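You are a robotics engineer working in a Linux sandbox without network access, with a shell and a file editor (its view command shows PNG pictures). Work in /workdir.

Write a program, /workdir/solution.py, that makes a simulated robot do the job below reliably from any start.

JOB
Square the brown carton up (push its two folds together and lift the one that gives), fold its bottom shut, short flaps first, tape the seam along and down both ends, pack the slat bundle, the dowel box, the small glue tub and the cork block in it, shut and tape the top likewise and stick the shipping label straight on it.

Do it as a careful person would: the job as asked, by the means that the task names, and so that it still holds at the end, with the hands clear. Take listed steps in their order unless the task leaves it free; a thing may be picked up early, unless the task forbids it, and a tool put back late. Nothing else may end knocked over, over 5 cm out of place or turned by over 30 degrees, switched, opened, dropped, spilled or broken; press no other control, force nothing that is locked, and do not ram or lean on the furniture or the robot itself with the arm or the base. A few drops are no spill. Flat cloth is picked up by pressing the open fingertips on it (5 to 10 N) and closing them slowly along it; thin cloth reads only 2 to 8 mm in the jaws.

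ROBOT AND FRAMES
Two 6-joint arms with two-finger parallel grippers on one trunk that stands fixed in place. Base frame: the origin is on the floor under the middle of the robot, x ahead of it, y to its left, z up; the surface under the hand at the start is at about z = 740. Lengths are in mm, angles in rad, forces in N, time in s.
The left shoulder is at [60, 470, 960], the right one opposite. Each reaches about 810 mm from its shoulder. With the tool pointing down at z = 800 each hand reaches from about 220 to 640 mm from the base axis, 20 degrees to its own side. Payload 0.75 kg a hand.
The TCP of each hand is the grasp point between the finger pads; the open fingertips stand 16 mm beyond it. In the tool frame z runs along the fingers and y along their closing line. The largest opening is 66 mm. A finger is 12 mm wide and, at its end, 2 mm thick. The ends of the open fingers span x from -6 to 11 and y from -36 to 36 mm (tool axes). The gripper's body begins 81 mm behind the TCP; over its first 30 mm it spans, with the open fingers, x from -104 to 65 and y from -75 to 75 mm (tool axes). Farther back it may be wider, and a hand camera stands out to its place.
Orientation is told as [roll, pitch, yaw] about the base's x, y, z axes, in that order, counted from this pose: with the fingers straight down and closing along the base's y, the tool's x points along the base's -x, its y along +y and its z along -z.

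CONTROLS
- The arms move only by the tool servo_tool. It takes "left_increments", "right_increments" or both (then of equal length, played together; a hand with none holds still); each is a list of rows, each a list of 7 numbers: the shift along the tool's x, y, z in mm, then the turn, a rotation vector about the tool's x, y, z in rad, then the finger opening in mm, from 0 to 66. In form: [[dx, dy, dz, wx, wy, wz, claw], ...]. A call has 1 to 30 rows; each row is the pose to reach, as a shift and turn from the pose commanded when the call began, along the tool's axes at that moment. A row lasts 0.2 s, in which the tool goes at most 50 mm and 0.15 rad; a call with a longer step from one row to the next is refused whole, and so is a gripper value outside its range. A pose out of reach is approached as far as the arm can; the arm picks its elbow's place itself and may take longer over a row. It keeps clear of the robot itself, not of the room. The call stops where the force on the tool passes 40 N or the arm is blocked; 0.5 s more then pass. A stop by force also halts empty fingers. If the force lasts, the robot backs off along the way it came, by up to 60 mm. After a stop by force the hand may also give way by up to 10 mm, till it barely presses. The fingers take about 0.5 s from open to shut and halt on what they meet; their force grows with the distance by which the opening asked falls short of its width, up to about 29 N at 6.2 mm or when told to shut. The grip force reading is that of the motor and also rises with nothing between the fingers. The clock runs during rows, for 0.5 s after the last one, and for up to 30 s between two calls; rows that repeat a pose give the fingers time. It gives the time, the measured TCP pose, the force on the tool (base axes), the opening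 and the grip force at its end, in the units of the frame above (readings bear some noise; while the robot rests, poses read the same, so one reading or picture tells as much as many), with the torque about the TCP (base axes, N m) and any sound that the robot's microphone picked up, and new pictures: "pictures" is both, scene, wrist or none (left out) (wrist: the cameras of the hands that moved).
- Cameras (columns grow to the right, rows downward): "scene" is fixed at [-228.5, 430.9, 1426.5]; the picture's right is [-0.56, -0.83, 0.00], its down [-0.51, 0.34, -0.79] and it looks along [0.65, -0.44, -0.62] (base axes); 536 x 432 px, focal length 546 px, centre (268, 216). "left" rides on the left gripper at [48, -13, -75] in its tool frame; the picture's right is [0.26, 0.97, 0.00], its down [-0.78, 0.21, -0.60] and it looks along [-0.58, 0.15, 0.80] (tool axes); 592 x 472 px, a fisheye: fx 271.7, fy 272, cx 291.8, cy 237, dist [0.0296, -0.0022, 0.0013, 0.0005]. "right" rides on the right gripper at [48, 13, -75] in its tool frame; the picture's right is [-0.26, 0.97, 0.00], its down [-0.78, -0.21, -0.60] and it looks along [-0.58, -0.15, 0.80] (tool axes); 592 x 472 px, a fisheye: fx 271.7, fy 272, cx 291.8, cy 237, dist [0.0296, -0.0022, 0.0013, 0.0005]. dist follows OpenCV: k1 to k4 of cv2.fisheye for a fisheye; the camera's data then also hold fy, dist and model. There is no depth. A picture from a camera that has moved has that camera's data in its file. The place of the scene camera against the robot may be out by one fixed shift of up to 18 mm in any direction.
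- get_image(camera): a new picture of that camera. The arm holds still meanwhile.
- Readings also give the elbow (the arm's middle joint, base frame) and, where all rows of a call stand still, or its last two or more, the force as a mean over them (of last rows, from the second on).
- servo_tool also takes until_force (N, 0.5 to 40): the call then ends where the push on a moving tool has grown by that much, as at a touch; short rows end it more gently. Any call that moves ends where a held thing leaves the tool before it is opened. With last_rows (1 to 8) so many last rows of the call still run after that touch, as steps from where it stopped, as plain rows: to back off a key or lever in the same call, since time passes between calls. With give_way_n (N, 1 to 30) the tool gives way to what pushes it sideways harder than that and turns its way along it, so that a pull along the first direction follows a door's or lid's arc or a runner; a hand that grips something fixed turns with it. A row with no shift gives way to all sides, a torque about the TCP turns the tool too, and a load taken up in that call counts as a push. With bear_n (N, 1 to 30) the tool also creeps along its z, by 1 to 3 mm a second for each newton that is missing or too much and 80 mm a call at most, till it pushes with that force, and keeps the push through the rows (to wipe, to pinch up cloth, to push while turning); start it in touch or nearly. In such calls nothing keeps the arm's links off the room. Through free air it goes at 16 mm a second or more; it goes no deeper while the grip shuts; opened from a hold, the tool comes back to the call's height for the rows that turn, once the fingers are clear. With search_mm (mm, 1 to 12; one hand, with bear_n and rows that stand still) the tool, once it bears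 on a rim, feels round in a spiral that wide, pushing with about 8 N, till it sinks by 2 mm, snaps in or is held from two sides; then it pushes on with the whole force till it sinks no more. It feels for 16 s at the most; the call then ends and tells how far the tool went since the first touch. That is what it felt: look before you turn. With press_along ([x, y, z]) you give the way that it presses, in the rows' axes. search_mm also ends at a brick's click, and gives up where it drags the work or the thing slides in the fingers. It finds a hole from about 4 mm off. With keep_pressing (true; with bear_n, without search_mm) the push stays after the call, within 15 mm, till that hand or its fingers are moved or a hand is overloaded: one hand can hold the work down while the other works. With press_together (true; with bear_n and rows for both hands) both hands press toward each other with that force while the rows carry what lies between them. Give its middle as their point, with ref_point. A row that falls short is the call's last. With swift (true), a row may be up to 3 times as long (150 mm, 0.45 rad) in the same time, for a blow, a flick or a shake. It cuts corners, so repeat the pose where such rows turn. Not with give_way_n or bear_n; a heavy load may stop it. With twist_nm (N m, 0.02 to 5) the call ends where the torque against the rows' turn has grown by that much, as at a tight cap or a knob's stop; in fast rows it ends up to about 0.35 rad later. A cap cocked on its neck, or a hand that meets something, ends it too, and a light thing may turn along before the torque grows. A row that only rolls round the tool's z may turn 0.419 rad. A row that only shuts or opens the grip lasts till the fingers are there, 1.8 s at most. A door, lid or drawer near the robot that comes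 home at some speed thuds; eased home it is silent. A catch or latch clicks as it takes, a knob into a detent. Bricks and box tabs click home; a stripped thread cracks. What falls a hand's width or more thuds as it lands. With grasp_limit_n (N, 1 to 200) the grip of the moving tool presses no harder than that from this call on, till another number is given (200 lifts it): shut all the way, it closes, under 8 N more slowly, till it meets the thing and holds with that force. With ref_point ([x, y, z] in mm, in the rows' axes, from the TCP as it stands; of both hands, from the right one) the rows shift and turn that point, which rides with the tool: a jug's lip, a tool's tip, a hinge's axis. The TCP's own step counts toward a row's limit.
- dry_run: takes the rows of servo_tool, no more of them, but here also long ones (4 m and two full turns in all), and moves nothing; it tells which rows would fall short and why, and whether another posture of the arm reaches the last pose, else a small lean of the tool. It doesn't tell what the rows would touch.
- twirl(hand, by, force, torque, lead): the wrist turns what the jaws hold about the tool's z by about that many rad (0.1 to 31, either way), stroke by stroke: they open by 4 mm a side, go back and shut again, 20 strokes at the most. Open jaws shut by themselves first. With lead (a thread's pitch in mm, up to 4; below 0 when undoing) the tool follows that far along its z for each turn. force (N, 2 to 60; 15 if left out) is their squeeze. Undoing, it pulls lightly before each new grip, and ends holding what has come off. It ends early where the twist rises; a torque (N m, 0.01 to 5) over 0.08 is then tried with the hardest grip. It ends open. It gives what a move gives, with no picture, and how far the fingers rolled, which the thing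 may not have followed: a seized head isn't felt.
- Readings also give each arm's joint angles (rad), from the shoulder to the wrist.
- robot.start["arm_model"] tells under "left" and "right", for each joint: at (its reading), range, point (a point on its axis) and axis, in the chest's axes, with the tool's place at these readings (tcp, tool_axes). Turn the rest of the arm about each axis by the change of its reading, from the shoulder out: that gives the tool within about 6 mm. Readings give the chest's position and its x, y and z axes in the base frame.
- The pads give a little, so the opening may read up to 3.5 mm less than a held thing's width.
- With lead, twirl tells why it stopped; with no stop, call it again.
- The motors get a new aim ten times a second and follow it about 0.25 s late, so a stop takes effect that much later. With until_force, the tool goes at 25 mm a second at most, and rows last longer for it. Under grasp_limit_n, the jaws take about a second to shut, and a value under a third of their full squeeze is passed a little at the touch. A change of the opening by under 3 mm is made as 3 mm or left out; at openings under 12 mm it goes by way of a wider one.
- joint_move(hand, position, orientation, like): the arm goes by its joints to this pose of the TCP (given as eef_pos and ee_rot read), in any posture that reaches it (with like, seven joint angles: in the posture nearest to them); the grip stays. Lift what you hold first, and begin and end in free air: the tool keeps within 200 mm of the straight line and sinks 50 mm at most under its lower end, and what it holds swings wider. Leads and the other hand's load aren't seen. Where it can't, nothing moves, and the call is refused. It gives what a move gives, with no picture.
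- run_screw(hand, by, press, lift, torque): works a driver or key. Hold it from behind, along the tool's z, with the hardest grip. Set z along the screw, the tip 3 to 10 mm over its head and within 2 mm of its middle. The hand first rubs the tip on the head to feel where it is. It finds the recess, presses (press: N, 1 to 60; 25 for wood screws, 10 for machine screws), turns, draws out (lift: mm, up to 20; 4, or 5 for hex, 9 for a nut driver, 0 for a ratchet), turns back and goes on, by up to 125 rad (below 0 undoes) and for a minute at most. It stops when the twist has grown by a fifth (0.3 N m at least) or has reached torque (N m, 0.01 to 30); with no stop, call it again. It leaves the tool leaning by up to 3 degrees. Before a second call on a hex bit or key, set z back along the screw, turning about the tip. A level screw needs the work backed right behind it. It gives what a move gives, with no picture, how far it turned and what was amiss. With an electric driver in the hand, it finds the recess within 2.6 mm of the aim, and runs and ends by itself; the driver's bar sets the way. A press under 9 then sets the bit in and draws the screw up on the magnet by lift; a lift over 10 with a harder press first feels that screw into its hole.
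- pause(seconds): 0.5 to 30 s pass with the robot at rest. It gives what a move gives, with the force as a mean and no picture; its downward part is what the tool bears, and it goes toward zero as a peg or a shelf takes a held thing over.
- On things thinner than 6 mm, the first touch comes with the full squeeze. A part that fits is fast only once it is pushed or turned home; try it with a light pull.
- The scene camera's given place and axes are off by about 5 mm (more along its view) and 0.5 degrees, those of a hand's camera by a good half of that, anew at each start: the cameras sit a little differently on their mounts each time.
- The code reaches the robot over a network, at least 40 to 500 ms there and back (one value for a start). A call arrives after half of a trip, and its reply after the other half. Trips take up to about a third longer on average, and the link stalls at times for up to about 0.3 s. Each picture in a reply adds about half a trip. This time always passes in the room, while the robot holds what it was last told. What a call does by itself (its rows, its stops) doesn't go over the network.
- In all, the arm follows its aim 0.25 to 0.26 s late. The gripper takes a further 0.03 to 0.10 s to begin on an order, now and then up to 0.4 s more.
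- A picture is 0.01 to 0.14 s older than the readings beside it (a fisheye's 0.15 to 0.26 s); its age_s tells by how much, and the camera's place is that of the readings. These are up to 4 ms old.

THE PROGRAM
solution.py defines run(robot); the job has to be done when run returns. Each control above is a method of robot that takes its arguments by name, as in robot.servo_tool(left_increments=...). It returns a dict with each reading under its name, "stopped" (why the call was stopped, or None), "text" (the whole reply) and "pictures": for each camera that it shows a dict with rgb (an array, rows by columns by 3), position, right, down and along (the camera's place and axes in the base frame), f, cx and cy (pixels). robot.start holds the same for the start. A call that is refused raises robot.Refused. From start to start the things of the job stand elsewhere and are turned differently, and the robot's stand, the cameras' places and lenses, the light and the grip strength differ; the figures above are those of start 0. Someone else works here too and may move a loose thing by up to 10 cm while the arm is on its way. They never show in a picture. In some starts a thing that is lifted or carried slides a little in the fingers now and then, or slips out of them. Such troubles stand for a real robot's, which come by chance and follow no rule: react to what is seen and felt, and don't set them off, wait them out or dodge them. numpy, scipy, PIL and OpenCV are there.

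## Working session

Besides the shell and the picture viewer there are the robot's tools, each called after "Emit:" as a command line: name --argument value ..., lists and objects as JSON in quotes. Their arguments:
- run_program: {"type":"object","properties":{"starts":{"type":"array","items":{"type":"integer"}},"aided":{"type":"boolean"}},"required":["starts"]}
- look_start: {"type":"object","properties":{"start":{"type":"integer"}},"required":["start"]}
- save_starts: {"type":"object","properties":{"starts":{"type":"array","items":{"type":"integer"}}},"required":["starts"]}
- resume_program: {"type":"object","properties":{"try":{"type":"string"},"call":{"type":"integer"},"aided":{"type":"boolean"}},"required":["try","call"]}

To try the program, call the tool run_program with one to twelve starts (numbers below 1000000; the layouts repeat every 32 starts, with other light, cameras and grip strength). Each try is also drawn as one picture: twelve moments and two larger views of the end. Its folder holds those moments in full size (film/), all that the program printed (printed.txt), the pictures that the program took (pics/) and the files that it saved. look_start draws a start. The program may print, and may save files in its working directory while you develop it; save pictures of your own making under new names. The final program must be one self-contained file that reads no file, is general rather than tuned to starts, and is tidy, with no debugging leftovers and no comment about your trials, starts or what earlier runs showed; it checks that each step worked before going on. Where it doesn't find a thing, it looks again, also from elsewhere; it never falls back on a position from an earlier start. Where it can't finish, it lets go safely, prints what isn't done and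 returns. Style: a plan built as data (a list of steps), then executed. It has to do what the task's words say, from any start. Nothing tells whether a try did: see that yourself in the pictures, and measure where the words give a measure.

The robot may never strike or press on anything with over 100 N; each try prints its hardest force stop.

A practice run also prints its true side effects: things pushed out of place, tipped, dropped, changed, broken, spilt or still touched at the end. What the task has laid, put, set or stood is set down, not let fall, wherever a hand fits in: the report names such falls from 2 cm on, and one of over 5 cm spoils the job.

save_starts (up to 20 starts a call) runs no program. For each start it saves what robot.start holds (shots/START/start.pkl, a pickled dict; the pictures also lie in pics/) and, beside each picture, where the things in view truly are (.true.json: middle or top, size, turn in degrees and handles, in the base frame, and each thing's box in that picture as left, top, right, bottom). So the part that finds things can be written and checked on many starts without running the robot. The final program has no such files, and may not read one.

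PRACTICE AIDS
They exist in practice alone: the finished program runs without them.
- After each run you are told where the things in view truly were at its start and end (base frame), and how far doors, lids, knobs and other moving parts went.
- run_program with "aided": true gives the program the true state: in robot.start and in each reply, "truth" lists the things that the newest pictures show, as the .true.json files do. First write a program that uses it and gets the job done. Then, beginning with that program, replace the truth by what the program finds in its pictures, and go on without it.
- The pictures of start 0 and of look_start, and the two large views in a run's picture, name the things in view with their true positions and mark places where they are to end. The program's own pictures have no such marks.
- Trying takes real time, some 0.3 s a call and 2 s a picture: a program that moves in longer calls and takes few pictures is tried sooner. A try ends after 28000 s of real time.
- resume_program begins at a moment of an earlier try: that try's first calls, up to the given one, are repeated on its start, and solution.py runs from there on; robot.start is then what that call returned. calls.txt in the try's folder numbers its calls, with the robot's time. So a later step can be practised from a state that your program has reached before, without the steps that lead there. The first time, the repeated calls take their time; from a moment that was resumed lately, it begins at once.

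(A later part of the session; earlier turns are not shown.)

```bash
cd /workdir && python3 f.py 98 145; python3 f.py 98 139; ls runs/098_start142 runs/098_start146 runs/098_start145
```

```text
==098_start145
F leaflet 0.28 F leaflet 0.27 F leaflet 0.27Trying to find the things: not all things are to be seen.; <start_afresh 140>; F leaflet 0.28 F carton 0.65 F gun 0.78 F feeder 0.49 F slat 0.6 F dowel 0.69 F tub 0.81 F cork 0.7 edge 248.0; <survey 186>; spot gun 10.0 655., -290., 45; gr gun 21.7 33.1 1.6 -0.7 0.2; G#205 gun 66 1.00 d -1 1 -2 r 0.7 -0.7 0.6 w21.7 true -2 2 -2; down 1 1 2 | -1 0 1; <make_room 213>; touch -0.4 0.7; contact 0.5 19.0; <swivel 235>; slide 170; touch -0.4 -0.3; contact 1.1 19.5; R 95 2 -2 3; -1 0 2; 363 -53 822 y-91 c93 0 0 0 0; <square_up 264>; <keep_room 267>; <stand_up 287>; <fold_short_flaps 302>; C#326 133 0.64 391 -66 861 y-34 c90 28 90 88 90 TRUE 390 -62 861 y-34 c88 33 90 90 90 -1 0 3 0 a0; <fold_front_flap 327>; C#341 202 0.65 380 -76 861 y-35 c88 90 90 89 90 TRUE 381 -75 860 y-34 c88 90 90 90 90 2 0 14 0 a1; <fold_back_flap 341>; gr gun 21.7 32.9 0.4 -0.1 -0.5; s 138 -8 -9 | 0 1 0 21.7; C#361 182 0.66 380 -74 862 y-35 c88 91 90 90 90 TRUE 382 -74 861 y-34 c88 90 90 90 90 3 0 13 0 a1; G#363 gun 65 1.00 d 3 1 -3 r 0.3 0.3 1 w21.7 true 0 0 -2; s 138 -8 -9 | 0 1 1 21.7; s 126 40 -9 -10 0 | -15 6 1 22.0 rr; s 138 40 -9 | 0 0 1 21.7; s 134 72 0 | 1 -1 0 21.7; s 94 71 8 | 0 0 1 21.7; C#371 194 0.68 380 -74 863 y-35 c89 91 90 90 90 TRUE 381 -73 861 y-34 c88 90 90 90 90 3 0 13 0 a1; G#373 gun 64 1.00 d 3 2 -3 r 0.3 0.9 1.3 w21.7 true 0 1 -3; s 94 71 8 | 0 -1 1 21.7; s 28 59 10 0 -14 | 5 -1 -5 21.7 rrr; s 28 71 10 | -1 0 1 21.7; C#383 182 0.70 379 -74 863 y-35 c89 90 90 91 90 TRUE 381 -73 861 y-35 c88 90 90 90 90 2 0 13 0 a0; s 28 71 10 | -2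 0 0 21.7; C#388 164 0.69 380 -76 863 y-35 c89 91 90 91 90 TRUE 380 -74 861 y-35 c88 90 90 90 90 1 0 13 0 a1; G#390 gun 67 1.00 d 3 2 -3 r 0.6 1.1 1.3 w21.7 true 0 1 -3; s 28 71 10 | -1 0 0 21.7; s -106 59 12 0 -14 | 3 -3 -4 21.7 rrr r; s -106 71 12 | -2 0 1 21.7; s -134 68 45 | -1 0 1 21.7; s -138 42 67 | -1 0 1 21.7; C#400 97 0.57 381 -76 862 y-35 c90 91 90 91 90 TRUE 380 -74 861 y-35 c88 90 90 90 90 1 0 13 0 a1; G#402 gun 63 0.97 d 4 1 -4 r 0.1 0.8 0.9 w21.7 true 0 2 -3; s -138 42 67 | -1 0 2 21.7; s -126 0 67 8 0 | 9 4 2 21.7 rr; s -138 0 67 | 2 0 2 22.0; s -126 2 67 8 | 9 4 2 22.0; s -126 2 46 8 | 13 5 2 22.0; s -126 2 40 10 | 12 4 3 22.0 snap; <tape_seam 411>; G#415 gun 64 1.00 d 2 1 -4 r 0.4 2.3 0.7 w21.7 true 2 1 -4; down -2 -2 2 | 2 0 6; <put_back 423>; tape 28 37 83 84 80 83 82 73 72 94 89; <check_tape 434>; <keep_room 437>; <park 439>; <turn_over 461>; <park 465>; gr slat 46.2 22.6 -2 -0.2 -1.1; pick -1.9 l0; C#489 253 0.64 384 30 791 y-25 c92 0 1 3 2 TRUE 386 30 787 y-26 c92 -1 0 6 0 90 90 90 90 a0; pick -2.4 l0; left -2; ease 21, 30, 35, 46, 57, 52, 47; dist 121, 77, 48, 34, 11, 4, -3; ball -3 6 345 -21 928 21 -92 7 -117.; hands 251, 261, 270, 290, 323, 340, 351; G#492 slat 16 0.46 d -2 -1 2 r -0.6 1.9 0.2 w45.8 true 0 1 0; down -1 -1 -1 | -1 -1 0; P slat True -43 -3 -29 yaw -91 tilt 0; in slat 0.48 0.57 0.00* 0.00 0.36 0.00* 0.00*; <slat 504>; L#506 dowel 43 0.75 437 463 757 y-93 e 1 -4 0 y-1; L#508 dowel 43 0.76 437 463 757 y-92 e 1 -4 0 y-1; gr dowel 50.8 8.8 2.7 -0.3 0.1; G#544 dowel 18 0.51 d 1 0 -2 r 0.3 -2 0.1 w50.8 true -1 1 -1; down 0 0 1 | 1 0 0; P dowel True 44 -25 -27 yaw -88 tilt 0; in dowel 0.55 0.60 0.41 0.31 0.28 0.25 0.24; <dowel 553>; gr tub 53.5 9.1 0.8 -2.2 0.9; G#580 tub 11 0.53 d 1 2 -1 r 0.1 -0.5 0 w53.5 true -3 3 2; down 1 1 1 | -1 -2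 -1; P tub True -42 -34 3 yaw 169 tilt 0; in tub 0.72 0.43 0.73; <tub 588>; gr cork 49.3 9.1 -3.9 2.2 -5.7; G#618 cork 12 0.45 d 6 1 -1 r 0.1 -0.8 0.9 w49.3 true 2 1 7; down 2 5 1 | 1 -1 1; P cork True 44 -23 4 yaw 90 tilt 0; in cork 0.61 0.30* 0.36 0.15 0.39* 0.77 0.00; <cork 630>; <slide_to_work 649>; ! 661 row 19 left hand: the force on the tool passed its limit at 40 N the readings are from after the stop; stop #661 l 304 -35 889 err 8.5 -35.9 -46 -1.7 -2.7 -0.9 F 1 -5 -1 w 40.9 0.0; stop #661 r 491 -130 905 err 1.7 -4.2 -31.3 3.4 0.2 -3.3 F -7 -3 -2 w 28.3 0.4; Trying to shut and tape the top: row 19 left hand: the force on the tool passed its limit at 40 N the readings are from after the stop; the commanded pose is now the measured one.; <start_afresh 686>; <slide_to_work 705>; ! 715 row 18 left hand: the force on the tool passed its limit at 40 N the readings are from after the stop; stop #715 l 304 -31 883 err 9.5 -31.1 -51.7 -1.1 -3 -1.1 F 3 -9 -2 w 31.1 1.0; stop #715 r 492 -132 907 err 3.4 -6.9 -29.2 3.2 0.3 -3.6 F -9 -5 -2 w 28.3 0.0; Trying to shut and tape the top: row 18 left hand: the force on the tool passed its limit at 40 N the readings are from after the stop; the commanded pose is now the measured one.; L#738 feeder 30 0.46 396 -412 817 y-116 e -4 1 2 y-1; <start_afresh 738>; <slide_to_work 757>; ! 770 row 17 left hand: the force on the tool passed its limit at 40 N the readings are from after the stop; stop #770 l 306 -27 889 err 9.2 -27.1 -46.9 -1.1 -2.3 -0.9 F 1 -3 -3 w 31.8 0.1; stop #770 r 491 -130 910 err -0 -4.8 -26 3 0.1 -3.3 F -8 -5 -2 w 28.3 0.1; Trying to shut and tape the top: row 17 left hand: the force on the tool passed its limit at 40 N the readings are from after the stop; the commanded pose is now the measured one.; NOT DONE shut and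 tape the top

==098_start139
<survey 46>; spot slat 8.0 385., 265., 90; gr slat 45.4 23.1 2.6 -0.5 0.5; G#66 slat 56 0.65 d -1 1 0 r -0.2 -0.1 -0.2 w45.4 true -1 0 1; down 0 1 0 | 1 -2 1; spot gun 10.0 605., -340., -15; gr gun 21.7 32.4 0.1 1.5 0.3; G#92 gun 62 1.00 d -1 1 -2 r 0.2 -0.9 0.5 w21.7 true 0 -2 -3; down 1 0 3 | 1 -3 1; <make_room 104>; C#112 67 0.39 488 -50 747 y-90 c3 0 0 1 0 e1.2; touch 0.7 2.1; contact -0.0 22.0; C#126 60 0.41 488 -38 762 y-91 c13 1 1 1 0 e1.3; R 95 5 0 5; -5 2 3; 485 -94 824 y-89 c95 0 0 0 0; <square_up 137>; <keep_room 140>; <stand_up 161>; <fold_short_flaps 176>; <fold_front_flap 199>; <fold_back_flap 210>; gr gun 21.7 33.3 1.3 0.3 0.5; s 138 -8 -9 | 0 1 1 21.7; G#233 gun 58 1.00 d 1 1 -3 r -0.2 0.5 1.2 w21.7 true 1 5 0; s 138 -8 -9 | 2 0 1 21.7; s 126 40 -9 -10 0 | -15 7 3 21.8 rr; s 138 40 -9 | 1 0 2 21.8; s 134 72 0 | -1 0 0 21.7; s 94 71 8 | 1 0 1 21.7; G#243 gun 65 0.97 d 3 3 -3 r 0.3 -0.2 2.3 w21.7 true 3 6 0; s 94 71 8 | 1 0 1 21.7; s 28 59 10 0 -14 | 5 -1 -6 21.7 rr; s 28 71 10 | -1 0 1 21.7; s 94 71 8 | -1 0 1 21.7; G#252 gun 68 1.00 d 3 3 -4 r 0.2 -0.3 2.7 w21.7 true 3 6 0; s 94 71 8 | 2 0 0 21.7; s 28 59 10 0 -18 | 6 -2 -4 21.7 snap, rrr; s 28 71 10 | 1 0 -1 21.7; s 28 71 10 | 0 -1 2 21.7; G#269 gun 64 1.00 d 3 3 -4 r 0.5 -0.2 2.4 w21.7 true 2 6 -1; s 28 71 10 | 0 0 3 21.7; s -106 59 12 0 -14 | 2 -2 -4 21.7 rrr r; s -106 71 12 | 0 0 -1 21.7; s -134 68 45 | -1 0 1 21.7; s -138 42 67 | 0 1 0 21.7; G#281 gun 60 1.00 d 3 2 -3 r 0.3 -0.1 1.6 w21.7 true 3 6 1; s -138 42 67 | 0 1 1 21.7; s -126 0 67 8 0 | 8 2 0 21.8 rr; s -138 0 67 | 1 1 0 21.8; s -126 2 67 8 | 8 3 0 21.8; s -126 2 46 8 | 12 4 0 21.8; s -126 2 40 10 | 12 2 2 22.0 snap; <tape_seam 290>; G#293 gun 69 1.00 d 2 1 -7 r -1.1 6.7 1.2 w21.7 true 4 0 -9; down -3 1 2 | 5 0 7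; <put_back 299>; tape 38 42 84 81 80 80 77 76 74 100 101; <check_tape 310>; <keep_room 313>; <park 317>; <turn_over 336>; <park 339>; gr slat 45.4 22.4 0.1 0.7 0.6; G#364 slat 19 0.44 d -2 -1 -1 r -3.2 3.2 -0 w45.4 true 0 1 -2; down 0 -1 2 | -1 1 0; P slat True -45 -1 -28 yaw 89 tilt 0; in slat 0.69 0.60 0.07* 0.00 0.35 0.14* 0.00*; <slat 374>; gr dowel 50.8 9.1 -2 0.7 -0.7; G#399 dowel 33 0.68 d 2 0 -4 r -0.2 -4.4 -0.6 w50.8 true 0 1 -4; down 0 1 3 | -2 1 2; P dowel True 42 -27 -26 yaw -90 tilt 0; in dowel 0.74 0.76 0.53 0.29 0.35 0.35 0.25; <dowel 407>; gr tub 53.3 8.8 -1.1 -0.6 -2.5; G#436 tub 15 0.60 d 1 0 4 r 0.2 -0.2 0 w53.3 true -2 1 5; down 0 1 -4 | 1 -1 2; P tub True -42 -33 5 yaw -87 tilt 0; in tub 0.68 0.35 0.12 0.70; <tub 445>; spot cork 8.0 485., 315., 0; gr cork 56.3 8.9 3.5 -1.2 5.3; gr cork 56.4 9.4 2 -0.9 5.7; gr cork 56.4 8.9 2.2 -0.7 5.1; gr cork 56.6 7.9 4.9 -1.2 5.7; pick -inf; left -99, -99, -99, -99, -99, -99, -99, -99, -99, -99, -99, -99, -99, -99, -99, -99; None, None, None; Trying to pack the cork block: the hands cannot get there.; L#537 feeder 33 0.61 553 -502 815 y-88 e 4 -7 0 y2; <start_afresh 537>; spot cork 8.0 485., 315., 0; pick -inf; left -99, -99; None, None, None; Trying to pack the cork block: the hands cannot get there.; L#563 feeder 33 0.59 553 -501 815 y-88 e 4 -6 0 y2; <start_afresh 563>; spot cork 8.0 485., 315., 0; pick -inf; left -99, -99; None, None, None; Trying to pack the cork block: the hands cannot get there.; NOT DONE pack the cork block
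runs/098_start142:
ck_187.0_438.pkl
ck_241.0_368.pkl
ck_277.2_447.pkl
ck_325.5_328.pkl
ck_342.6_317.pkl
ck_476.4_449.pkl
ck_494.5_474.pkl
ck_520.5_531.pkl
ck_531.3_368.pkl
ck_579.0_314.pkl
ck_594.8_369.pkl
ck_635.4_371.pkl
ck_679.0_371.pkl
ck_720.2_371.pkl
ck_73.1_372.pkl
ck_789.9_371.pkl
ck_817.5_366.pkl
ck_855.5_445.pkl
ck_897.3_441.pkl
ck_944.4_334.pkl
out.txt
pics
printed.txt
solution.py

runs/098_start145:
calls.txt
ck_1014.7_365.pkl
ck_1065.4_321.pkl
ck_1083.7_368.pkl
ck_1160.0_369.pkl
ck_1240.2_369.pkl
ck_1296.5_368.pkl
ck_1359.9_368.pkl
ck_1398.3_362.pkl
ck_1470.6_310.pkl
ck_1516.8_353.pkl
ck_1579.6_307.pkl
ck_1626.9_356.pkl
ck_285.6_359.pkl
ck_370.1_368.pkl
ck_463.7_368.pkl
ck_511.6_361.pkl
ck_623.5_357.pkl
ck_677.1_364.pkl
ck_718.9_433.pkl
ck_777.0_323.pkl
ck_799.6_310.pkl
ck_959.2_427.pkl
ck_981.6_631.pkl
ck_999.6_490.pkl
film
film.png
log.pkl
out.txt
pics
printed.txt
solution.py

runs/098_start146:
ck_1014.0_371.pkl
ck_253.9_368.pkl
ck_358.5_407.pkl
ck_423.4_367.pkl
ck_476.7_451.pkl
ck_542.3_344.pkl
ck_562.5_333.pkl
ck_749.2_455.pkl
ck_769.0_630.pkl
ck_794.6_547.pkl
ck_809.0_369.pkl
ck_871.5_337.pkl
ck_899.7_369.pkl
ck_90.5_372.pkl
ck_957.5_371.pkl
out.txt
pics
printed.txt
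solution.py
```

```bash
cd /workdir && cat src/a_geom.py src/b_robot.py
```

```text
"""Squares up, tapes, packs, shuts and labels a carton with two arms.

Lengths are in mm and all poses are 4 x 4 matrices in the robot's base frame.
"""
import contextlib
import itertools
import re
from functools import partial

import cv2
import numpy as np
from scipy.optimize import least_squares

X, Y, Z = np.eye(3)
DOWN = np.diag([-1.0, 1.0, -1.0])


class Failure(Exception):
    """A step cannot be completed."""


class Refusal(Failure):
    """The robot did not accept a call, or kept an arm from going where it was told."""


class Slip(Failure):
    """What a hand held has left it."""


def require(fact, complaint):
    if not fact:
        raise Failure(complaint)


# ---------------------------------------------------------------- geometry

def vec(*a):
    return np.array(a, float)


def norm(v):
    return np.linalg.norm(v, axis=-1)


def unit(v):
    v = np.asarray(v, float)
    return v / np.maximum(norm(v), 1e-12)[..., None]


def wrap(a, period=2 * np.pi):
    return (a + period / 2) % period - period / 2


def cosd(a):
    return np.cos(np.radians(a))


def sind(a):
    return np.sin(np.radians(a))


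def from_rotvec(w):
    return cv2.Rodrigues(np.asarray(w, float))[0]


def rotvec(R):
    return cv2.Rodrigues(np.ascontiguousarray(R[:3, :3]))[0].ravel()


def rot(axis, degrees):
    return from_rotvec(unit(axis) * np.radians(degrees))


def pose(p=(0, 0, 0), R=np.eye(3)):
    T = np.eye(4)
    T[:3, :3], T[:3, 3] = R, p
    return T


def shift(*p):
    return pose(np.hstack(p))


def turn(axis, degrees, about=(0, 0, 0)):
    R = rot(axis, degrees)
    return pose(about - R @ about, R)


def nudge(x):
    """A small motion: three shifts in mm and three turns in degrees."""
    return pose(x[:3], from_rotvec(np.radians(x[3:6])))


def inv(T):
    return pose(-T[:3, :3].T @ T[:3, 3], T[:3, :3].T)


def apply(T, P):
    return np.asarray(P, float) @ T[:3, :3].T + T[:3, 3]


def blend(A, B, t):
    w = rotvec(A[:3, :3].T @ B[:3, :3])
    return pose(A[:3, 3] + t * (B[:3, 3] - A[:3, 3]), A[:3, :3] @ from_rotvec(w * t))


def gap(A, B):
    """Distance and angle (degrees) between two poses."""
    return norm(A[:3, 3] - B[:3, 3]), np.degrees(norm(rotvec(inv(A) @ B)))


def axes(z, x=None, y=None):
    """The rotation with this z axis whose x (or y) axis is nearest to the one given."""
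    z = unit(z)
    y = unit(np.cross(z, x)) if y is None else unit(np.cross(z, np.cross(y, z)))
    return np.c_[np.cross(y, z), y, z]


def heading(v):
    return np.degrees(np.arctan2(v[1], v[0]))


def planar(x, y, yaw, z=0.0):
    return pose((x, y, z), rot(Z, yaw))


def padded(lists):
    """The lists, brought to one length by repeating their last entries."""
    lists = list(map(list, lists))
    return [entries + entries[-1:] * (max(map(len, lists)) - len(entries)) for entries in lists]


# ---------------------------------------------------------------- robot

TIP = 16.0
LONGEST_ROW = vec(47, 8.2)


def tip_at(p, R):
    """The tool pose that puts the fingertips' midpoint at p."""
    return pose(p, R) @ shift(0, 0, -TIP)


class Arm:
    """Kinematics, calibration and the commanded and measured state of one arm."""

    JOINTS = [0, 1, 3, 4, 5, 6]
    SAG = vec(0.7, 0.15, 0.165, 0.7, 0.45, 3.0)  # degrees per N m
    FRICTION = vec(0.29, 0.15, 0.34, 0.11, 0.03, 0.22)  # degrees
    LOAD_FRICTION = vec(0, 0.075, 0.035, 0, 0.15, 0)  # degrees per N m

    def __init__(self, name, start):
        self.name, self.side = name, 1 if name == "left" else -1
        model = start["arm_model"][name]
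        at, points, dirs, self.limits = (np.array(model[k], float)[self.JOINTS]
                                         for k in ("at", "point", "axis", "range"))
        self.shoulder = points[1] + np.round(start["chest position"])
        upper = points[2] - points[1]
        self.upper, self.fore = norm(upper), norm(points[4] - points[2])
        self.hand = norm(model["tcp"] - points[4])
        self.crank = np.arctan2(upper @ np.cross(dirs[1], Z), upper[2]) - at[1]
        s = np.sign(dirs[0, 2])
        self.signs = vec(s, 1, 1, s, 1, s)
        self.offset, self.rise = np.zeros(6), 0 * Z
        self.read(start)
        self.mount = inv(self.reading) @ camera_pose(start["pictures"][name])
        self.mount_error = np.eye(4)
        self.load, self.cargo = (0.0, vec(0, 0, 0)), np.zeros((0, 4))
        self.opening = float(np.clip(self.width, 0, 66))
        self.resync()

    def read(self, reply):
        get = lambda key: np.array(reply[f"{self.name}_{key}"], float)
        roll, pitch, yaw = np.degrees(get("ee_rot"))
        self.reading = pose(get("eef_pos") + self.rise, rot(Z, yaw) @ rot(Y, pitch) @ rot(X, roll) @ DOWN)
        self.joints = get("joint angles")[self.JOINTS]
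        self.force, self.torque = get("contact_force"), get("ft_torque")
        self.width, self.squeeze = float(get("width")), float(get("gripper_force"))

    def resync(self):
        """Takes the place where the arm is as the place where it is meant to be."""
        self.q, self.aim = self.limited(self.joints, 0.02) + self.offset, self.now
        self.trim, self.drag, self.sent = np.zeros(6), np.zeros(6), self.q
        self.command, self.synced = self.reading, False
        self.push = np.zeros(3)

    def motor_pose(self, q):
        """The pose to ask for so that, sagging and dragging, the joints come to q."""
        T, points, dirs = self.chain(q)
        masses = ((1, 0.8, 0.3 * points[1] + 0.7 * points[2]), (2, 0.73, 0.37 * points[2] + 0.63 * points[4]),
                  (5, 0.7, apply(T, (-10, 0, -110))), (5, self.load[0], apply(T, self.load[1])))
        weight = np.zeros(6)
        for last, kg, centre in masses:
            lever = (centre - points)[:last + 1]
            weight[:last + 1] += 0.00981 * kg * (lever[:, 0] * dirs[:last + 1, 1] - lever[:, 1] * dirs[:last + 1, 0])
        weight -= 0.001 * (np.cross(apply(T, Z * TIP) - points, self.push) * dirs).sum(1)
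        q = q + self.trim
        self.drag, self.sent = np.clip(self.drag + (q - self.sent) / 0.001, -1, 1), q
        friction = (self.FRICTION + self.LOAD_FRICTION * abs(weight)) * self.drag
        return self.fk(q - self.offset + np.radians(friction - self.SAG * weight))

    def corrected(self, reading, joints, offset):
        return self.fk(joints + offset) @ inv(self.fk(joints)) @ reading

    @property
    def now(self):
        return self.corrected(self.reading, self.joints, self.offset)

    def chain(self, q):
        """The tool pose, a point on each joint's axis and these axes."""
        R, p, points, dirs = np.eye(3), self.shoulder, [], []
        links = (0 * Z, self.upper * vec(np.sin(self.crank), 0, np.cos(self.crank)),
                 0 * Z, self.fore * Z, 0 * Z, self.hand * Z)
        for angle, sign, about_z, link in zip(q * self.signs, self.signs, (1, 0, 0, 1, 0, 1), links):
            c, s = np.cos(angle), np.sin(angle)
            points.append(p)
            dirs.append(R[:, 1 + about_z] * sign)
            R = R @ (((c, -s, 0), (s, c, 0), (0, 0, 1)) if about_z else ((c, 0, s), (0, 1, 0), (-s, 0, c)))
            p = p + R @ link
        return pose(p, R), np.array(points), np.array(dirs)

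    def fk(self, q):
        return self.chain(q)[0]

    def jacobian(self, q):
        T, points, dirs = self.chain(q)
        return T, np.r_[np.cross(dirs, T[:3, 3] - points).T, dirs.T]

    def slack(self, q):
        """How far (rad) the nearest joint is from its limit."""
        return min((q - self.offset - self.limits[:, 0]).min(), (self.limits[:, 1] - q + self.offset).min())

    def limited(self, q, slack):
        return np.clip(q, self.limits[:, 0] + slack, self.limits[:, 1] - slack)

    def postures(self, T):
        """All joint angles within the limits that reach this pose."""
        w = T[:3, 3] - T[:3, 2] * self.hand - self.shoulder
        c = (w @ w - self.upper ** 2 - self.fore ** 2) / (2 * self.upper * self.fore)
        if abs(c) > 1:
            return []
        bend, waist = np.arccos(c), np.arctan2(w[1], w[0])
        lean = np.arctan2(np.hypot(w[0], w[1]), w[2]) - np.arctan2(self.fore * np.sin(bend), self.upper + self.fore * c)
        M = (from_rotvec(Z * waist) @ from_rotvec(Y * (lean + bend))).T @ T[:3, :3]
        a, b, d = np.arctan2(M[1, 2], M[0, 2]), np.arccos(np.clip(M[2, 2], -1, 1)), np.arctan2(M[2, 1], -M[2, 0])
        found = [vec(waist, lean - self.crank, bend + self.crank, *wrist) * self.signs
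                 for wrist in ((a, b, d), (wrap(a + np.pi), -b, wrap(d + np.pi)))]
        return [q for q in found if self.slack(q) > 0]

    def follow(self, T, q):
        """The joint angles for a pose close to that of q."""
        weights = vec(1, 1, 1, 200, 200, 200)
        for _ in range(30):
            at, J = self.jacobian(q)
            miss = np.r_[T[:3, 3] - at[:3, 3], rotvec(T[:3, :3] @ at[:3, :3].T)] * weights
            if norm(miss) < 0.2:
                break
            J = J * weights[:, None]
            q = q + np.linalg.solve(J.T @ J + 30 * np.eye(6), J.T @ miss)
        if norm(miss) > 3 or self.slack(q) < 0:
            raise Failure(f"the {self.name} hand cannot reach {T[:3, 3].round()}")
        return q

    def line(self, q, T, steps):
        qs, start = [q], self.fk(q)
        for t in steps:
            qs.append(self.follow(blend(start, T, t), qs[-1]))
        return qs


class Robot:
    """Moves both arms to true poses and takes pictures whose cameras are placed truly."""

    def __init__(self, link):
        self.link, self.heard = link, ""
        self.left, self.right = Arm("left", link.start), Arm("right", link.start)
        self.arms = (self.left, self.right)
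        self.scene_pose = camera_pose(link.start["pictures"]["scene"])

    def other(self, arm):
        return self.right if arm is self.left else self.left

    def call(self, control, **arguments):
        try:
            reply = getattr(self.link, control)(**arguments)
        except self.link.Refused as refusal:
            raise Refusal(str(refusal)) from refusal
        self.heard += "".join(line for line in reply["text"].splitlines() if line.startswith("heard"))
        if "left_eef_pos" in reply:
            for arm in self.arms:
                arm.read(reply)
        return reply

    def look(self, arm=None):
        name = arm.name if arm else "scene"
        picture = self.call("get_image", camera=name)["pictures"][name]
        if arm is None:
            return View(picture, self.scene_pose)
        reading = shift(arm.rise) @ camera_pose(picture)
        return View(picture, arm.corrected(reading, arm.joints, arm.offset) @ arm.mount_error, arm, reading)

    def level(self, rise):
        """From now on adds this shift to all places of the arms and the cameras."""
        self.scene_pose = shift(rise) @ self.scene_pose
        for arm in self.arms:
            arm.rise, arm.shoulder = arm.rise + rise, arm.shoulder + rise
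            arm.reading, arm.command, arm.aim = shift(rise) @ (arm.reading, arm.command, arm.aim)

    def stop_of(self, reply, *moved):
        """Raises if a call was stopped, unless only a flap left the gap between the fingers of an empty hand.

        A hand that stood still goes on pressing.
        """
        stopped = reply["stopped"] or ("out of reach" if "out of reach" in reply["text"] else "")
        if stopped and not any(f"({arm.name} hand): the held thing" in stopped for arm in self.arms if not arm.load[0]):
            for arm in self.arms:
                if arm in moved or not arm.push.any():
                    arm.resync()
            self.sync(*(arm for arm in self.arms if arm.push.any()))
            raise (Slip if "the held thing" in stopped else Failure if reply["stopped"] else Refusal)(stopped)
        return stopped

    def jump(self, arm, q):
        """Moves by an absolute order, after which the commanded pose is known exactly."""
        arm.trim = np.zeros(6)
        T = arm.motor_pose(q)
        R = T[:3, :3] @ DOWN
        angles = vec(np.arctan2(R[2, 1], R[2, 2]), -np.arcsin(R[2, 0]), np.arctan2(R[1, 0], R[0, 0]))
        reply = self.call("joint_move", hand=arm.name, position=(T[:3, 3] - arm.rise).tolist(),
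                          orientation=angles.tolist(), like=np.insert(q, 2, 0).tolist())
        arm.command, arm.q, arm.aim, arm.synced = T, q, arm.fk(q), True
        if self.stop_of(reply, arm):
            self.sync(self.other(arm), arm)

    def sync(self, *arms):
        """Restores the commanded poses, which a stop has changed."""
        for arm in arms:
            try:
                self.jump(arm, arm.q)
            except Refusal:
                arm.command, arm.synced = arm.reading, True

    def play(self, tracks, **options):
        """Runs rows of (joint angles, opening, push) for one or both arms."""
        tracks = dict(zip(tracks, padded(tracks.values())))
        self.sync(*(arm for arm in tracks if not arm.synced))
        while any(tracks.values()):
            arguments, ends, done = dict(options), {}, 30
            for arm, rows in tracks.items():
                increments = arguments[arm.name + "_increments"] = []
                for arm.q, arm.opening, arm.push in rows[:done]:
                    last, wanted = ends.get(arm, arm.command), arm.motor_pose(arm.q)
                    ends[arm] = blend(last, wanted, 1 / max(1, *(gap(last, wanted) / LONGEST_ROW)))
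                    step = inv(arm.command) @ ends[arm]
                    increments.append([*step[:3, 3].tolist(), *rotvec(step).tolist(), float(arm.opening)])
            try:
                reply = self.call("servo_tool", **arguments)
            except Refusal:
                for arm in tracks:
                    arm.resync()
                raise
            for arm in tracks:
                arm.command, arm.aim = ends[arm], arm.fk(arm.q)
            if self.stop_of(reply, *tracks):
                row = re.search(r"row (\d+)", reply["stopped"])
                done = max(min(int(row[1]) if row else done, len(increments)) - 1, 0)
                for arm, rows in tracks.items():
                    arm.q, arm.opening, arm.push = rows[done]
                self.sync(*self.arms)
            tracks = {arm: rows[done:] for arm, rows in tracks.items()}

    def move(self, paths, step=30.0, hold=0, **options):
        """Moves along straight lines through waypoints: a pose, an opening, a push (N) or a tuple of these."""
        tracks = {arm: [(arm.q, arm.opening, arm.push)] for arm in paths}
        for waypoints in zip(*padded(paths.values())):
            legs, n = {}, 1
            for arm, waypoint in zip(paths, waypoints):
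                q, opening, push = tracks[arm][-1]
                goal = [opening, push, arm.fk(q)]
                for part in waypoint if isinstance(waypoint, tuple) else (waypoint,):
                    goal[np.ndim(part)] = part
                lengths = vec(*gap(arm.fk(q), goal[2]), norm(goal[1] - push)) / (step, min(5.0, step / 2), 3)
                legs[arm], n = goal, max(n, int(np.ceil(lengths.max() - 0.05)))
            while True:
                steps = np.arange(1, n + 1) / n
                qs = {arm: arm.line(tracks[arm][-1][0], goal[2], steps) for arm, goal in legs.items()}
                if n > 100 or max(abs(np.diff(q, axis=0)).max() for q in qs.values()) < 0.2:
                    break
                n *= 2
            for arm, (opening, push, _) in legs.items():
                before = tracks[arm][-1][2]
                tracks[arm] += [(q, opening, before + t * (push - before)) for q, t in zip(qs[arm][1:], steps)]
        return self.play({arm: rows[1:] + rows[-1:] * hold for arm, rows in tracks.items()}, **options)

    def go(self, arm, *waypoints, **options):
        return self.move({arm: waypoints}, **options)

    def swing(self, routes, hold=0):
        """Moves by the joints through lists of joint angles."""
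        tracks = {}
        for arm, route in routes.items():
            rows, q = [], arm.q
            for goal in route:
                samples = [arm.fk(q + (goal - q) * t) for t in np.linspace(0, 1, 11)]
                worst = np.max([gap(a, b) for a, b in zip(samples, samples[1:])], axis=0) * 10
                n = int(max(worst[0] / 30, worst[1] / 5, abs(goal - q).max() / 0.14)) + 1
                rows += [(q + (goal - q) * i / n, arm.opening, arm.push) for i in range(1, n + 1)]
                q = goal
            tracks[arm] = rows + rows[-1:] * hold
        return self.play(tracks)

    def flip(self, arm, q):
        """Bends the wrist through its straight posture to the other side."""
        try:
            self.jump(arm, q)
        except Refusal:
            self.swing({arm: [q]}, hold=2)
        if arm.joints[4] * q[4] < 0:
            arm.resync()
            raise Failure(f"the {arm.name} wrist has not flipped")

    def settle(self, *arms, within=1.5):
        """Trims the commands until the soft joints hold the tools where they are meant to be, or these are blocked."""
        for _ in range(4):
            off = {arm: arm.now for arm in arms if max(gap(arm.now, arm.aim) / vec(1, 0.7)) > within}
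            if not off:
                break
            for arm in off:
                miss = arm.q - arm.follow(arm.now, arm.q)
                arm.trim = np.clip(arm.trim + np.clip(miss, -0.025, 0.025), -0.06, 0.06)
            self.play({arm: [(arm.q, arm.opening, arm.push)] * 2 for arm in off})
            arms = [arm for arm in off if gap(arm.now, off[arm])[0] > 1.2 or gap(arm.now, arm.aim)[0] < 5]
```

```bash
cd /workdir && cat src/d_plan.py src/e_things.py src/h_state.py
```

```text
# ---------------------------------------------------------------- planning

HOME = vec(0.15, -0.26, 2.0, 0, 1.2, 0.14)
TABLE = 740.0
PLATFORM = (shift(0, 0, 735), vec(370, 1400, 200))
TABLE_TOP = (shift(700, 0, TABLE - 50), vec(1050, 2400, 100))


class Solids:
    """A set of boxes, each given as the pose of its middle and its size."""

    def __init__(self, boxes):
        self.T = np.reshape([inv(T) for T, _ in boxes], (-1, 4, 4))
        self.half = np.reshape([size for _, size in boxes], (-1, 1, 3)) / 2

    def local(self, points):
        return points @ self.T[:, :3, :3].transpose(0, 2, 1) + self.T[:, None, :3, 3]

    def distances(self, points):
        out = abs(self.local(points)) - self.half
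        return (norm(np.maximum(out, 0)) + np.minimum(out.max(2), 0)).min(0, initial=np.inf)

    def distance(self, balls):
        """The least distance from the balls to the boxes."""
        return (self.distances(balls[:, :3]) - balls[:, 3]).min(initial=np.inf)

    def hide(self, points, eye):
        """Which points lie behind a box, as seen from the eye."""
        start = self.local(points)
        way = self.local(eye[None]) - start + 1e-9
        enter, leave = ((side * np.sign(way) * (self.half - 0.1) - start) / way for side in (-1, 1))
        return (np.maximum(enter.max(2), 0) < np.minimum(leave.min(2), 1)).any(0)


class Scene(Solids):
    """All that an arm keeps clear of. At work its fingers may touch the table and the carton, but no other thing."""

    def __init__(self, work, others):
        super().__init__([PLATFORM, TABLE_TOP, *work, *others])
        self.others = Solids(others)

    def clearance(self, balls):
        return min(self.others.distance(balls[:len(FINGER_BALLS)]), self.distance(balls[len(FINGER_BALLS):]))


def placed(T, balls):
    return np.c_[apply(T, balls[:, :3]), balls[:, 3]]


def ball_distance(a, b):
    return (norm(a[:, None, :3] - b[:, :3]) - a[:, None, 3] - b[:, 3]).min()


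HAND_BALLS = np.array([(x, y, z, 12) for x, z in ((-15, -93), (15, -93), (-20, -112), (20, -112))
                       for y in (-64, -42, -20, 0, 20, 42, 64)]
                      + [(x, y, z, 21) for x, z in ((-77, -112), (-92, -117)) for y in (-7, 7)]
                      + [(-48, 0, -126, 20), (52, 9, -78, 15), (52, -9, -78, 15), (40, 0, -96, 18)]
                      + [(0, 0, z, 34) for z in (-125, -160, -200)], float)
FINGER = [*((5 + 0.13 * d, 1 + 0.185 * d, TIP - d, 1 + 0.185 * min(d, 70)) for d in (3, 9, 17, 27, 40, 56, 78)),
          (14, 31, -79, 12)]
FINGER_BALLS = np.concatenate([vec(*FINGER) * (x, y, 1, 1) for x in (-1, 1) for y in (-1, 1)])


def hand_balls(T, opening):
    """Balls that fill the hand, those of the fingers first."""
    return placed(T, np.r_[FINGER_BALLS + np.outer(np.sign(FINGER_BALLS[:, 1]), (0, opening / 2, 0, 0)), HAND_BALLS])


def arm_balls(arm, q, opening):
    T, points, _ = arm.chain(q)
    links = np.r_[np.linspace(points[4], points[2], 8)[1:], np.linspace(points[2], points[1], 6)[1:4]]
    return np.r_[hand_balls(T, opening), np.c_[links, [34] * 5 + [42] * 5]]


def loaded_balls(arm, q, opening):
    return np.r_[arm_balls(arm, q, opening), placed(arm.fk(q), arm.cargo)]


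def ease(arm, q):
    """How far a posture is from joint limits and singularities, on the scale of a clearance in mm."""
    return min(120 * arm.slack(q) - 4, 60 * abs(q[4]) - 8, 50 * q[2] - 8)


def continued(arm, q, T, depth=3):
    """The posture that a straight move from q to the pose ends in, if there is one."""
    ends = [end for end in arm.postures(T) if end[4] * q[4] > 0 and ease(arm, end) > 0]
    if not ends or abs(ends[0] - q).max() < 0.7:
        return ends[0] if ends else None
    halfway = continued(arm, q, blend(arm.fk(q), T, 0.5), depth - 1) if depth else None
    return None if halfway is None else continued(arm, halfway, T, depth - 1)


def rate(arm, path, scenes):
    """The best margin with which the arm can follow these waypoints, and its postures on the way."""
    best = (-np.inf, None)
    for q in arm.postures(path[0][0]):
        qs = [q]
        while len(qs) < len(path) and qs[-1] is not None:
            qs.append(continued(arm, qs[-1], path[len(qs)][0]))
        if qs[-1] is not None:
            margins = [(ease(arm, q), scene.clearance(arm_balls(arm, q, waypoint[1])))
                       for q, waypoint, scene in zip(qs, path, itertools.cycle(scenes))]
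            best = max(best, (np.min(margins) + 0.02 * np.min(margins, 0).sum(), qs), key=lambda b: b[0])
    return best


def choose(options, scenes, beside=None, enough=20.0):
    """Picks one of its paths for each arm; earlier paths win if their margin is enough.

    Gives the margin and {arm: (number of the path, postures)}. An arm that stays where it is may be named as beside.
    """
    ranked = []
    for arm, paths in options.items():
        rated = [rate(arm, path, scenes) for path in paths]
        rated = [(min(m, enough) - 2 * i / len(paths), i, qs) for i, (m, qs) in enumerate(rated) if qs]
        ranked.append([(m, i, qs, [loaded_balls(arm, q, w[1]) for q, w in zip(qs, paths[i])])
                       for m, i, qs in sorted(rated, key=lambda r: -r[0])[:12]])
    best = (-np.inf, None)
    for combination in sorted(itertools.product(*ranked), key=lambda c: sorted(-r[0] for r in c)[::-1]):
        margin, tracks = min(r[0] for r in combination), [r[3] for r in combination]
        if margin <= best[0]:
            break
        if beside:
            tracks.append([loaded_balls(beside, beside.q, beside.width)])
        if len(tracks) > 1:
            margin = min(margin, min(map(ball_distance, *padded(tracks))) - 8)
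        if margin > best[0]:
            best = (margin, {arm: r[1:3] for arm, r in zip(options, combination)})
    return best


def legs(a, b):
    """The postures from a to b; where the wrist flips over, its middle joint moves alone."""
    if a[4] * b[4] > 0:
        return [a, b]
    straight = a + (b - a) * a[4] / (a[4] - b[4])
    return [a, *(straight + np.copysign(0.3, end[4]) * np.eye(6)[4] for end in (a, b)), b]


def route(robot, arm, goal, scene, attempt):
    """Postures by way of which the arm and its cargo get to the goal without touching anything."""
    other = robot.other(arm)
    others = loaded_balls(other, other.q, other.width)

    def clearance(q):
        balls = loaded_balls(arm, q, arm.width)
        return min(scene.distance(balls), ball_distance(balls, others) - 8)

    ends = [(q, clearance(q) - 1) for q in (arm.q, goal)]

    def free(a, b):
        stops = legs(a, b)
        steps = np.concatenate([np.linspace(p, q, int(abs(q - p).max() / 0.04) + 2) for p, q in zip(stops, stops[1:])])
        return all(clearance(q) > min(20, *(c + 15 * abs(q - end).max() for end, c in ends))
                   for q in (*steps[3::6], *steps))

    def length(via):
        return abs(np.diff([arm.q, *via, goal], axis=0) * (2, 2, 2, 1, 1, 0.5)).max(1).sum()

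    def stopover(t, size):
        q = arm.q + (goal - arm.q) * t + size * dice.normal((0, -0.3, -0.1, 0, 0, 0), 0.3)
        q[4] = np.copysign(max(abs(q[4]), 0.35), goal[4] if goal[4] * arm.q[4] > 0 else q[4])
        return arm.limited(q, 0.2)

    if attempt == 0 and free(arm.q, goal):
        return [goal]
    dice = np.random.default_rng(attempt)
    detours = [[stopover(t, size) for t in ts]
               for size in dice.uniform(0.2, 1.8, 250) + 0.2 * attempt for ts in ([dice.uniform(size=6)], [0, 1])]
    for via in sorted(detours, key=length):
        if all(map(free, [arm.q, *via], [*via, goal])):
            return [*via, goal]
    return None


def travel(robot, arm, goal, scene):
    """Takes the arm through free air to a posture."""
    if arm.push.any():
        robot.go(arm, 0 * Z)
    postures = next(filter(None, (route(robot, arm, goal, scene, attempt) for attempt in range(4))), None)
    require(postures, f"the {arm.name} arm finds no free way")
    for posture in postures:
        for q in legs(arm.q, posture)[1:]:
            if q[4] * arm.q[4] < 0:
                robot.flip(arm, q)
            else:
                robot.swing({arm: [q]})


# ---------------------------------------------------------------- things

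LENGTH, WIDTH, HEIGHT, FLAP, BOARD = 220.0, 150.0, 91.0, 75.0, 3.5
CORNERS = np.array(list(itertools.product((-0.5, 0.5), repeat=3)))
ROLLER = vec(141.5, -51, 0)
GUN_HOLD = pose((-44, -17, 3), axes(vec(1, 0, -1), y=-Y))
GUN_BALLS = np.array([(35 + 32 * cosd(a), 8 + 32 * sind(a), 0, 32) for a in range(0, 360, 60)]
                     + [(138, -48, 0, 26), (120, -25, 0, 28), (85, -25, 0, 36)])
LABEL_BALLS = np.array([(0, 20, -20, 50.0)])
SIZES = dict(slat=vec(140, 46, 30), dowel=vec(85, 52, 34), tub=vec(55, 55, 34), cork=vec(90, 50, 28))
SHAPES = dict(gun=[((35, 8, 0), (112, 76, 58)), ((35, 8, 0), (76, 112, 58)), ((112, -34, 0), (88, 62, 58)),
                   ((-86, -17, -7), (135, 22, 42)), ((-20, -9, -25), (36, 62, 8))],
              feeder=[((0, 14, -37), (120, 146, 76))], label=[((0, 0, 0), (76, 114, 0))],
              leaflet=[((97 + 19 * i, 0, 29 + 67 * i), (194 - 38 * i, 420, 67)) for i in range(4)])
WEIGHTS = dict(slat=0.1, dowel=0.08, tub=0.08, cork=0.04, gun=0.42, label=0.002)
GRIP_WIDTHS = dict(slat=45, dowel=51, tub=54, cork=49, gun=21)
SQUEEZES = dict(slat=25, dowel=10, tub=10, cork=10, gun=200)


def boxes_of(name, T):
    """The boxes that a thing at this pose fills."""
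    return [(T @ shift(*middle), vec(*size)) for middle, size in SHAPES.get(name) or [((0, 0, 0), SIZES[name])]]


def box_balls(size):
    """Balls that roughly fill a box."""
    radius = size.min() / 2
    rows = [np.linspace(radius - side / 2, side / 2 - radius, int(side / radius)) for side in size]
    return np.array([(*p, radius + 2) for p in itertools.product(*rows)])


def balls_of(name, T):
    return np.concatenate([placed(middle, box_balls(np.maximum(size, 30))) for middle, size in boxes_of(name, T)])


class Carton:
    """The carton's middle (x along its length, z toward the end being worked on) and the angles of its creases."""

    def __init__(self, T, corner=2.0, flaps=np.zeros(8)):
        self.T, self.corner, self.flaps = T, corner, np.array(flaps, float)

    def changed(self, **state):
        return Carton(**{**vars(self), **state})

    def folded(self, far, back=0, front=0, nearer=None):
        """The same carton with its upper flaps at these angles; the short ones are the far and the nearer one."""
        return self.changed(flaps=np.r_[back, far, front, nearer or far, self.flaps[4:]])

    @property
    def shut(self):
        return self.flaps[[0, 2]].min() > 75

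    @property
    def trapped(self):
        """Whether a long flap leans over the short ones far enough to keep them down."""
        return self.flaps[[0, 2]].max() > 26

    def holds(self, T, height):
        """Whether a pose is between the walls and at most this high above their middle."""
        return (abs(apply(inv(self.T), T[:3, 3])) < (LENGTH / 2, WIDTH / 2, height)).all()

    def turned_over(self):
        """The same carton, told from its other end."""
        return Carton(self.T @ turn(X, 180), 180 - self.corner, self.flaps[[6, 5, 4, 7, 2, 1, 0, 3]])

    def turned_round(self):
        """The same carton, told with its x axis the other way."""
        return Carton(self.T @ turn(Z, 180), self.corner, self.flaps[[2, 3, 0, 1, 6, 7, 4, 5]])

    def walls(self):
        """For each wall the middle of its inner face, with y pointing outward, and its length."""
        along, across = LENGTH / 2 * X, WIDTH / 2 * vec(cosd(self.corner), sind(self.corner), 0)
        corners = [along + across, along - across, -along - across, -along + across]
        return [(self.T @ pose((a + b) / 2, axes(Z, x=b - a)), norm(b - a))
                for a, b in zip(np.roll(corners, 1, 0), corners)]

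    def hinge(self, i):
        """The middle of an upper flap's crease, with the axes of its wall."""
        return self.walls()[i][0] @ shift(0, BOARD / 2, HEIGHT / 2 - BOARD * (i % 2))

    def hull(self):
        """The upright box around the carton."""
        frame = planar(0, 0, heading(self.T[:3, 0]))
        corners = np.concatenate([apply(inv(frame) @ T, CORNERS * size) for T, size in self.boxes()])
        return frame @ shift((corners.min(0) + corners.max(0)) / 2), np.ptp(corners, axis=0)

    def boxes(self):
        """The four walls, the four upper flaps and the four lower flaps."""
        walls, flaps = [], ([], [])
        for i, (T, length) in enumerate(self.walls()):
            middle, height = T @ shift(0, BOARD / 2, 0), HEIGHT - 2 * BOARD * (i % 2)
            walls.append((middle, vec(length, BOARD, height)))
            for end, up in enumerate((1, -1)):
                hinge = middle @ pose(Z * up * height / 2, rot(X, up * self.flaps[4 * end + i]))
                flaps[end].append((hinge @ shift(0, 0, up * FLAP / 2), vec(length - 6, BOARD, FLAP)))
        return walls + flaps[0] + flaps[1]


# ---------------------------------------------------------------- what is known

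RESTING = vec(12, 12, 2, 0.2, 0.2, 7)
ALOFT = vec(10, 10, 10, 4, 4, 6)
STOWED = vec(8, 8, 4, 3, 3, 6)
IN_HAND = vec(6, 1.5, 6, 2, 6, 2)
SEEN, SURE = 0.28, 0.36


def upright(T, height):
    return planar(*T[:2, 3], heading(T[:, 0]), height)


class Job:
    """The robot, and where the carton and the other things were last seen."""

    def __init__(self, link):
        self.robot = Robot(link)
        self.carton, self.mishaps, self.views = None, [], []
        self.things, self.homes = {}, {}
        self.held, self.first_grips, self.ways_back = {}, {}, {}
        self.tints, self.ground, self.edge = {}, None, None
        self.bare = np.ones(len(TAPE_TRACK), bool)

    def find_all(self, views):
        """Finds the table's colour, height and extent, and the things on it; tells whether all were seen."""
        grid = ground_grid(*TABLE_AREA, 10).reshape(-1, 3)
        bare = (abs(grid - (480, 0, TABLE)) < (170, 600, 1)).all(1)
        for arm in (*self.robot.arms, None):
            own = [view for view in views if view.arm is arm]
            if arm is None:
                bare &= colour_map([view for view in views if view.arm], grid, "table") > 0.8
            self.tints[arm] = table_tint(own, grid[bare])
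            for view in own:
                classify(view, self.tints[view.arm])
        found = {}
        for name in ("leaflet", "carton", "gun", "feeder", *SIZES):
            screens = [box for other in list(found)[2:] for box in boxes_of(other, found[other])]
            _, share, found[name] = best(fit_thing(views, name, T, RESTING + 6 * np.eye(6)[2], screens)
                                         for T in search(views, LOOKS[name], screens=screens))
            print('  F', name, round(share, 2), end='')  #dev
            if share < SEEN:
                return False
        self.robot.level(np.median([TABLE + LOOKS[name][0] - T[2, 3] for name, T in found.items()]) * Z)
        found = {name: upright(T, TABLE + LOOKS[name][0]) for name, T in found.items()}
        for name in ("carton", "leaflet"):
            found[name] = found[name] @ turn(Z, 180 * (found[name][0, 0] < 0), LOOKS[name][1][0][1])
        self.carton, self.things = lying(found.pop("carton"), 2), found
        corners = np.concatenate([apply(T, CORNERS * size) for T, size in self.boxes()])
        self.ground, self.edge = cv2.convexHull(np.float32(corners[:, :2])), near_edge(views)
        print(' edge', self.edge, end='')  #dev
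        report_all(self, views)  #dev
        return True

    def boxes(self, without=None):
        return [box for name, T in self.things.items() if name != without for box in boxes_of(name, T)]

    def scene(self, carton=None, without=None):
        work = boxes_of(without, self.things[without]) if without in self.things else []
        return Scene((carton or self.carton).boxes() + work, self.boxes(without))

    def look(self, arm=None, balls=loaded_balls):
        view = self.robot.look(arm)
        view.robot_balls = np.concatenate([balls(one, one.joints + one.offset, one.width) for one in self.robot.arms])
        return view

    def glance(self, *arms, balls=loaded_balls):
        """Pictures from these hands and from the scene camera; balls tells what may be in their way."""
        return [classify(self.look(arm, balls), self.tints[arm]) for arm in (None, *arms)]

    def observe(self, *expected, spread=RESTING, corner=4, flaps=0, outline=0.0):
        """Finds the carton near one of these states, of which the first is the likeliest.

        Corner and flaps tell by how many degrees these angles are in doubt, and outline how much the silhouette counts.
        """
        views = self.views = self.glance(*self.robot.arms)
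        screens = self.boxes()
        spread, expected = np.r_[spread, corner, np.ones(4) + flaps], expected or [self.carton]

        def match(carton, T):
            score, share, found = fit_carton(views, carton.changed(T=T), spread, screens)
            return score + 15 * (carton is expected[0]) + (outline and outline * card_covered(views, found)), share, found

        fits = [match(carton, carton.T) for carton in expected]
        for carton in expected if best(fits)[1] < 0.5 else ():
            T, size = carton.hull()
            looks = T[2, 3] - TABLE, [(CARD, (0, 0, level * size[2]), size * (1, 1, 0)) for level in (-0.4, 0, 0.4)]
            fits += [match(carton, moved @ inv(T) @ carton.T)
                     for moved in search(views, looks, T, np.arange(-35, 36, 7), screens)]
        _, share, carton = best(fits)
        report_carton(self, views, expected, best(fits))  #dev
        require(share > SURE, "the carton is not where it should be")
        self.carton = carton.folded(90, 90, 90) if carton.shut else carton
        return self.carton

    def spot(self, name, views, anywhere=False):
        """Looks for a thing near its last place, lying flat or on its side; tells whether the views show it."""
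        last, screens, fits = self.things[name], [self.carton.hull(), *self.boxes(name)], []
        turns = np.zeros(1) if name == "tub" else np.arange(-82.5, 91, 7.5)
        for looks, roll in ((name, 0), (f"fallen {name}", 90)):
            if looks in LOOKS and best(fits)[1] < 0.5:
                guesses = search(views, LOOKS[looks], None if anywhere else last, turns, screens)
                for guess in (upright(last, TABLE + LOOKS[looks][0]), *guesses):
                    score, share, T = fit_thing(views, looks, guess, RESTING, screens)
                    fits.append((score - roll / 18, share, T @ turn(X, roll)))
        score, share, T = best(fits)
        report_thing(self, name, score, share, T)  #dev
        found = share > (SEEN if norm((T - last)[:2, 3]) < 8 and T[:3, 2] @ last[:3, 2] > 0.5 else SURE)
        if found:
            self.things[name] = T
        return found

    def hold(self, arm, name, grip):
        """Notes that the hand holds a thing at this pose in the tool's axes."""
        balls = box_balls(SIZES[name]) if name in SIZES else dict(gun=GUN_BALLS, label=LABEL_BALLS)[name]
        self.things.pop(name, None)
        self.held[arm], arm.load, arm.cargo = (name, grip), (WEIGHTS[name], grip[:3, 3]), placed(grip, balls)

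    def take(self, arm, name, grip, way_back):
        """Notes that the hand has gripped a thing, and by which path it would put it back."""
        self.hold(arm, name, grip)
        self.first_grips[arm], self.ways_back[arm] = grip, way_back

    def see_grip(self, arm):
        """Sees how the held thing has slid and turned between the pads, and gives its pose in the tool's axes."""
        (name, grip), views = self.held[arm], self.glance(arm, balls=arm_balls)
        if name == "gun":
            score, share, T = fit_held_gun(views[1], arm.now, self.first_grips[arm])
        else:
            score, share, T = fit_thing(views, name, arm.now @ grip, IN_HAND, self.carton.boxes())
        report_grip(self, arm, score, share, T)  #dev
        if share > SURE:
            slid = inv(arm.now @ grip) @ T
            self.hold(arm, name, grip @ pose(slid[:3, 3] * (X + Z), from_rotvec(rotvec(slid) * Y)))
        return self.held[arm][1]

    def let_go(self, arm, waypoint):
        name, grip = self.held.pop(arm)
        arm.load, arm.cargo = (0.0, 0 * Z), arm.cargo[:0]
        if name != "label":
            self.things[name] = arm.aim @ grip
        self.robot.go(arm, waypoint, hold=3)
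        return name
```

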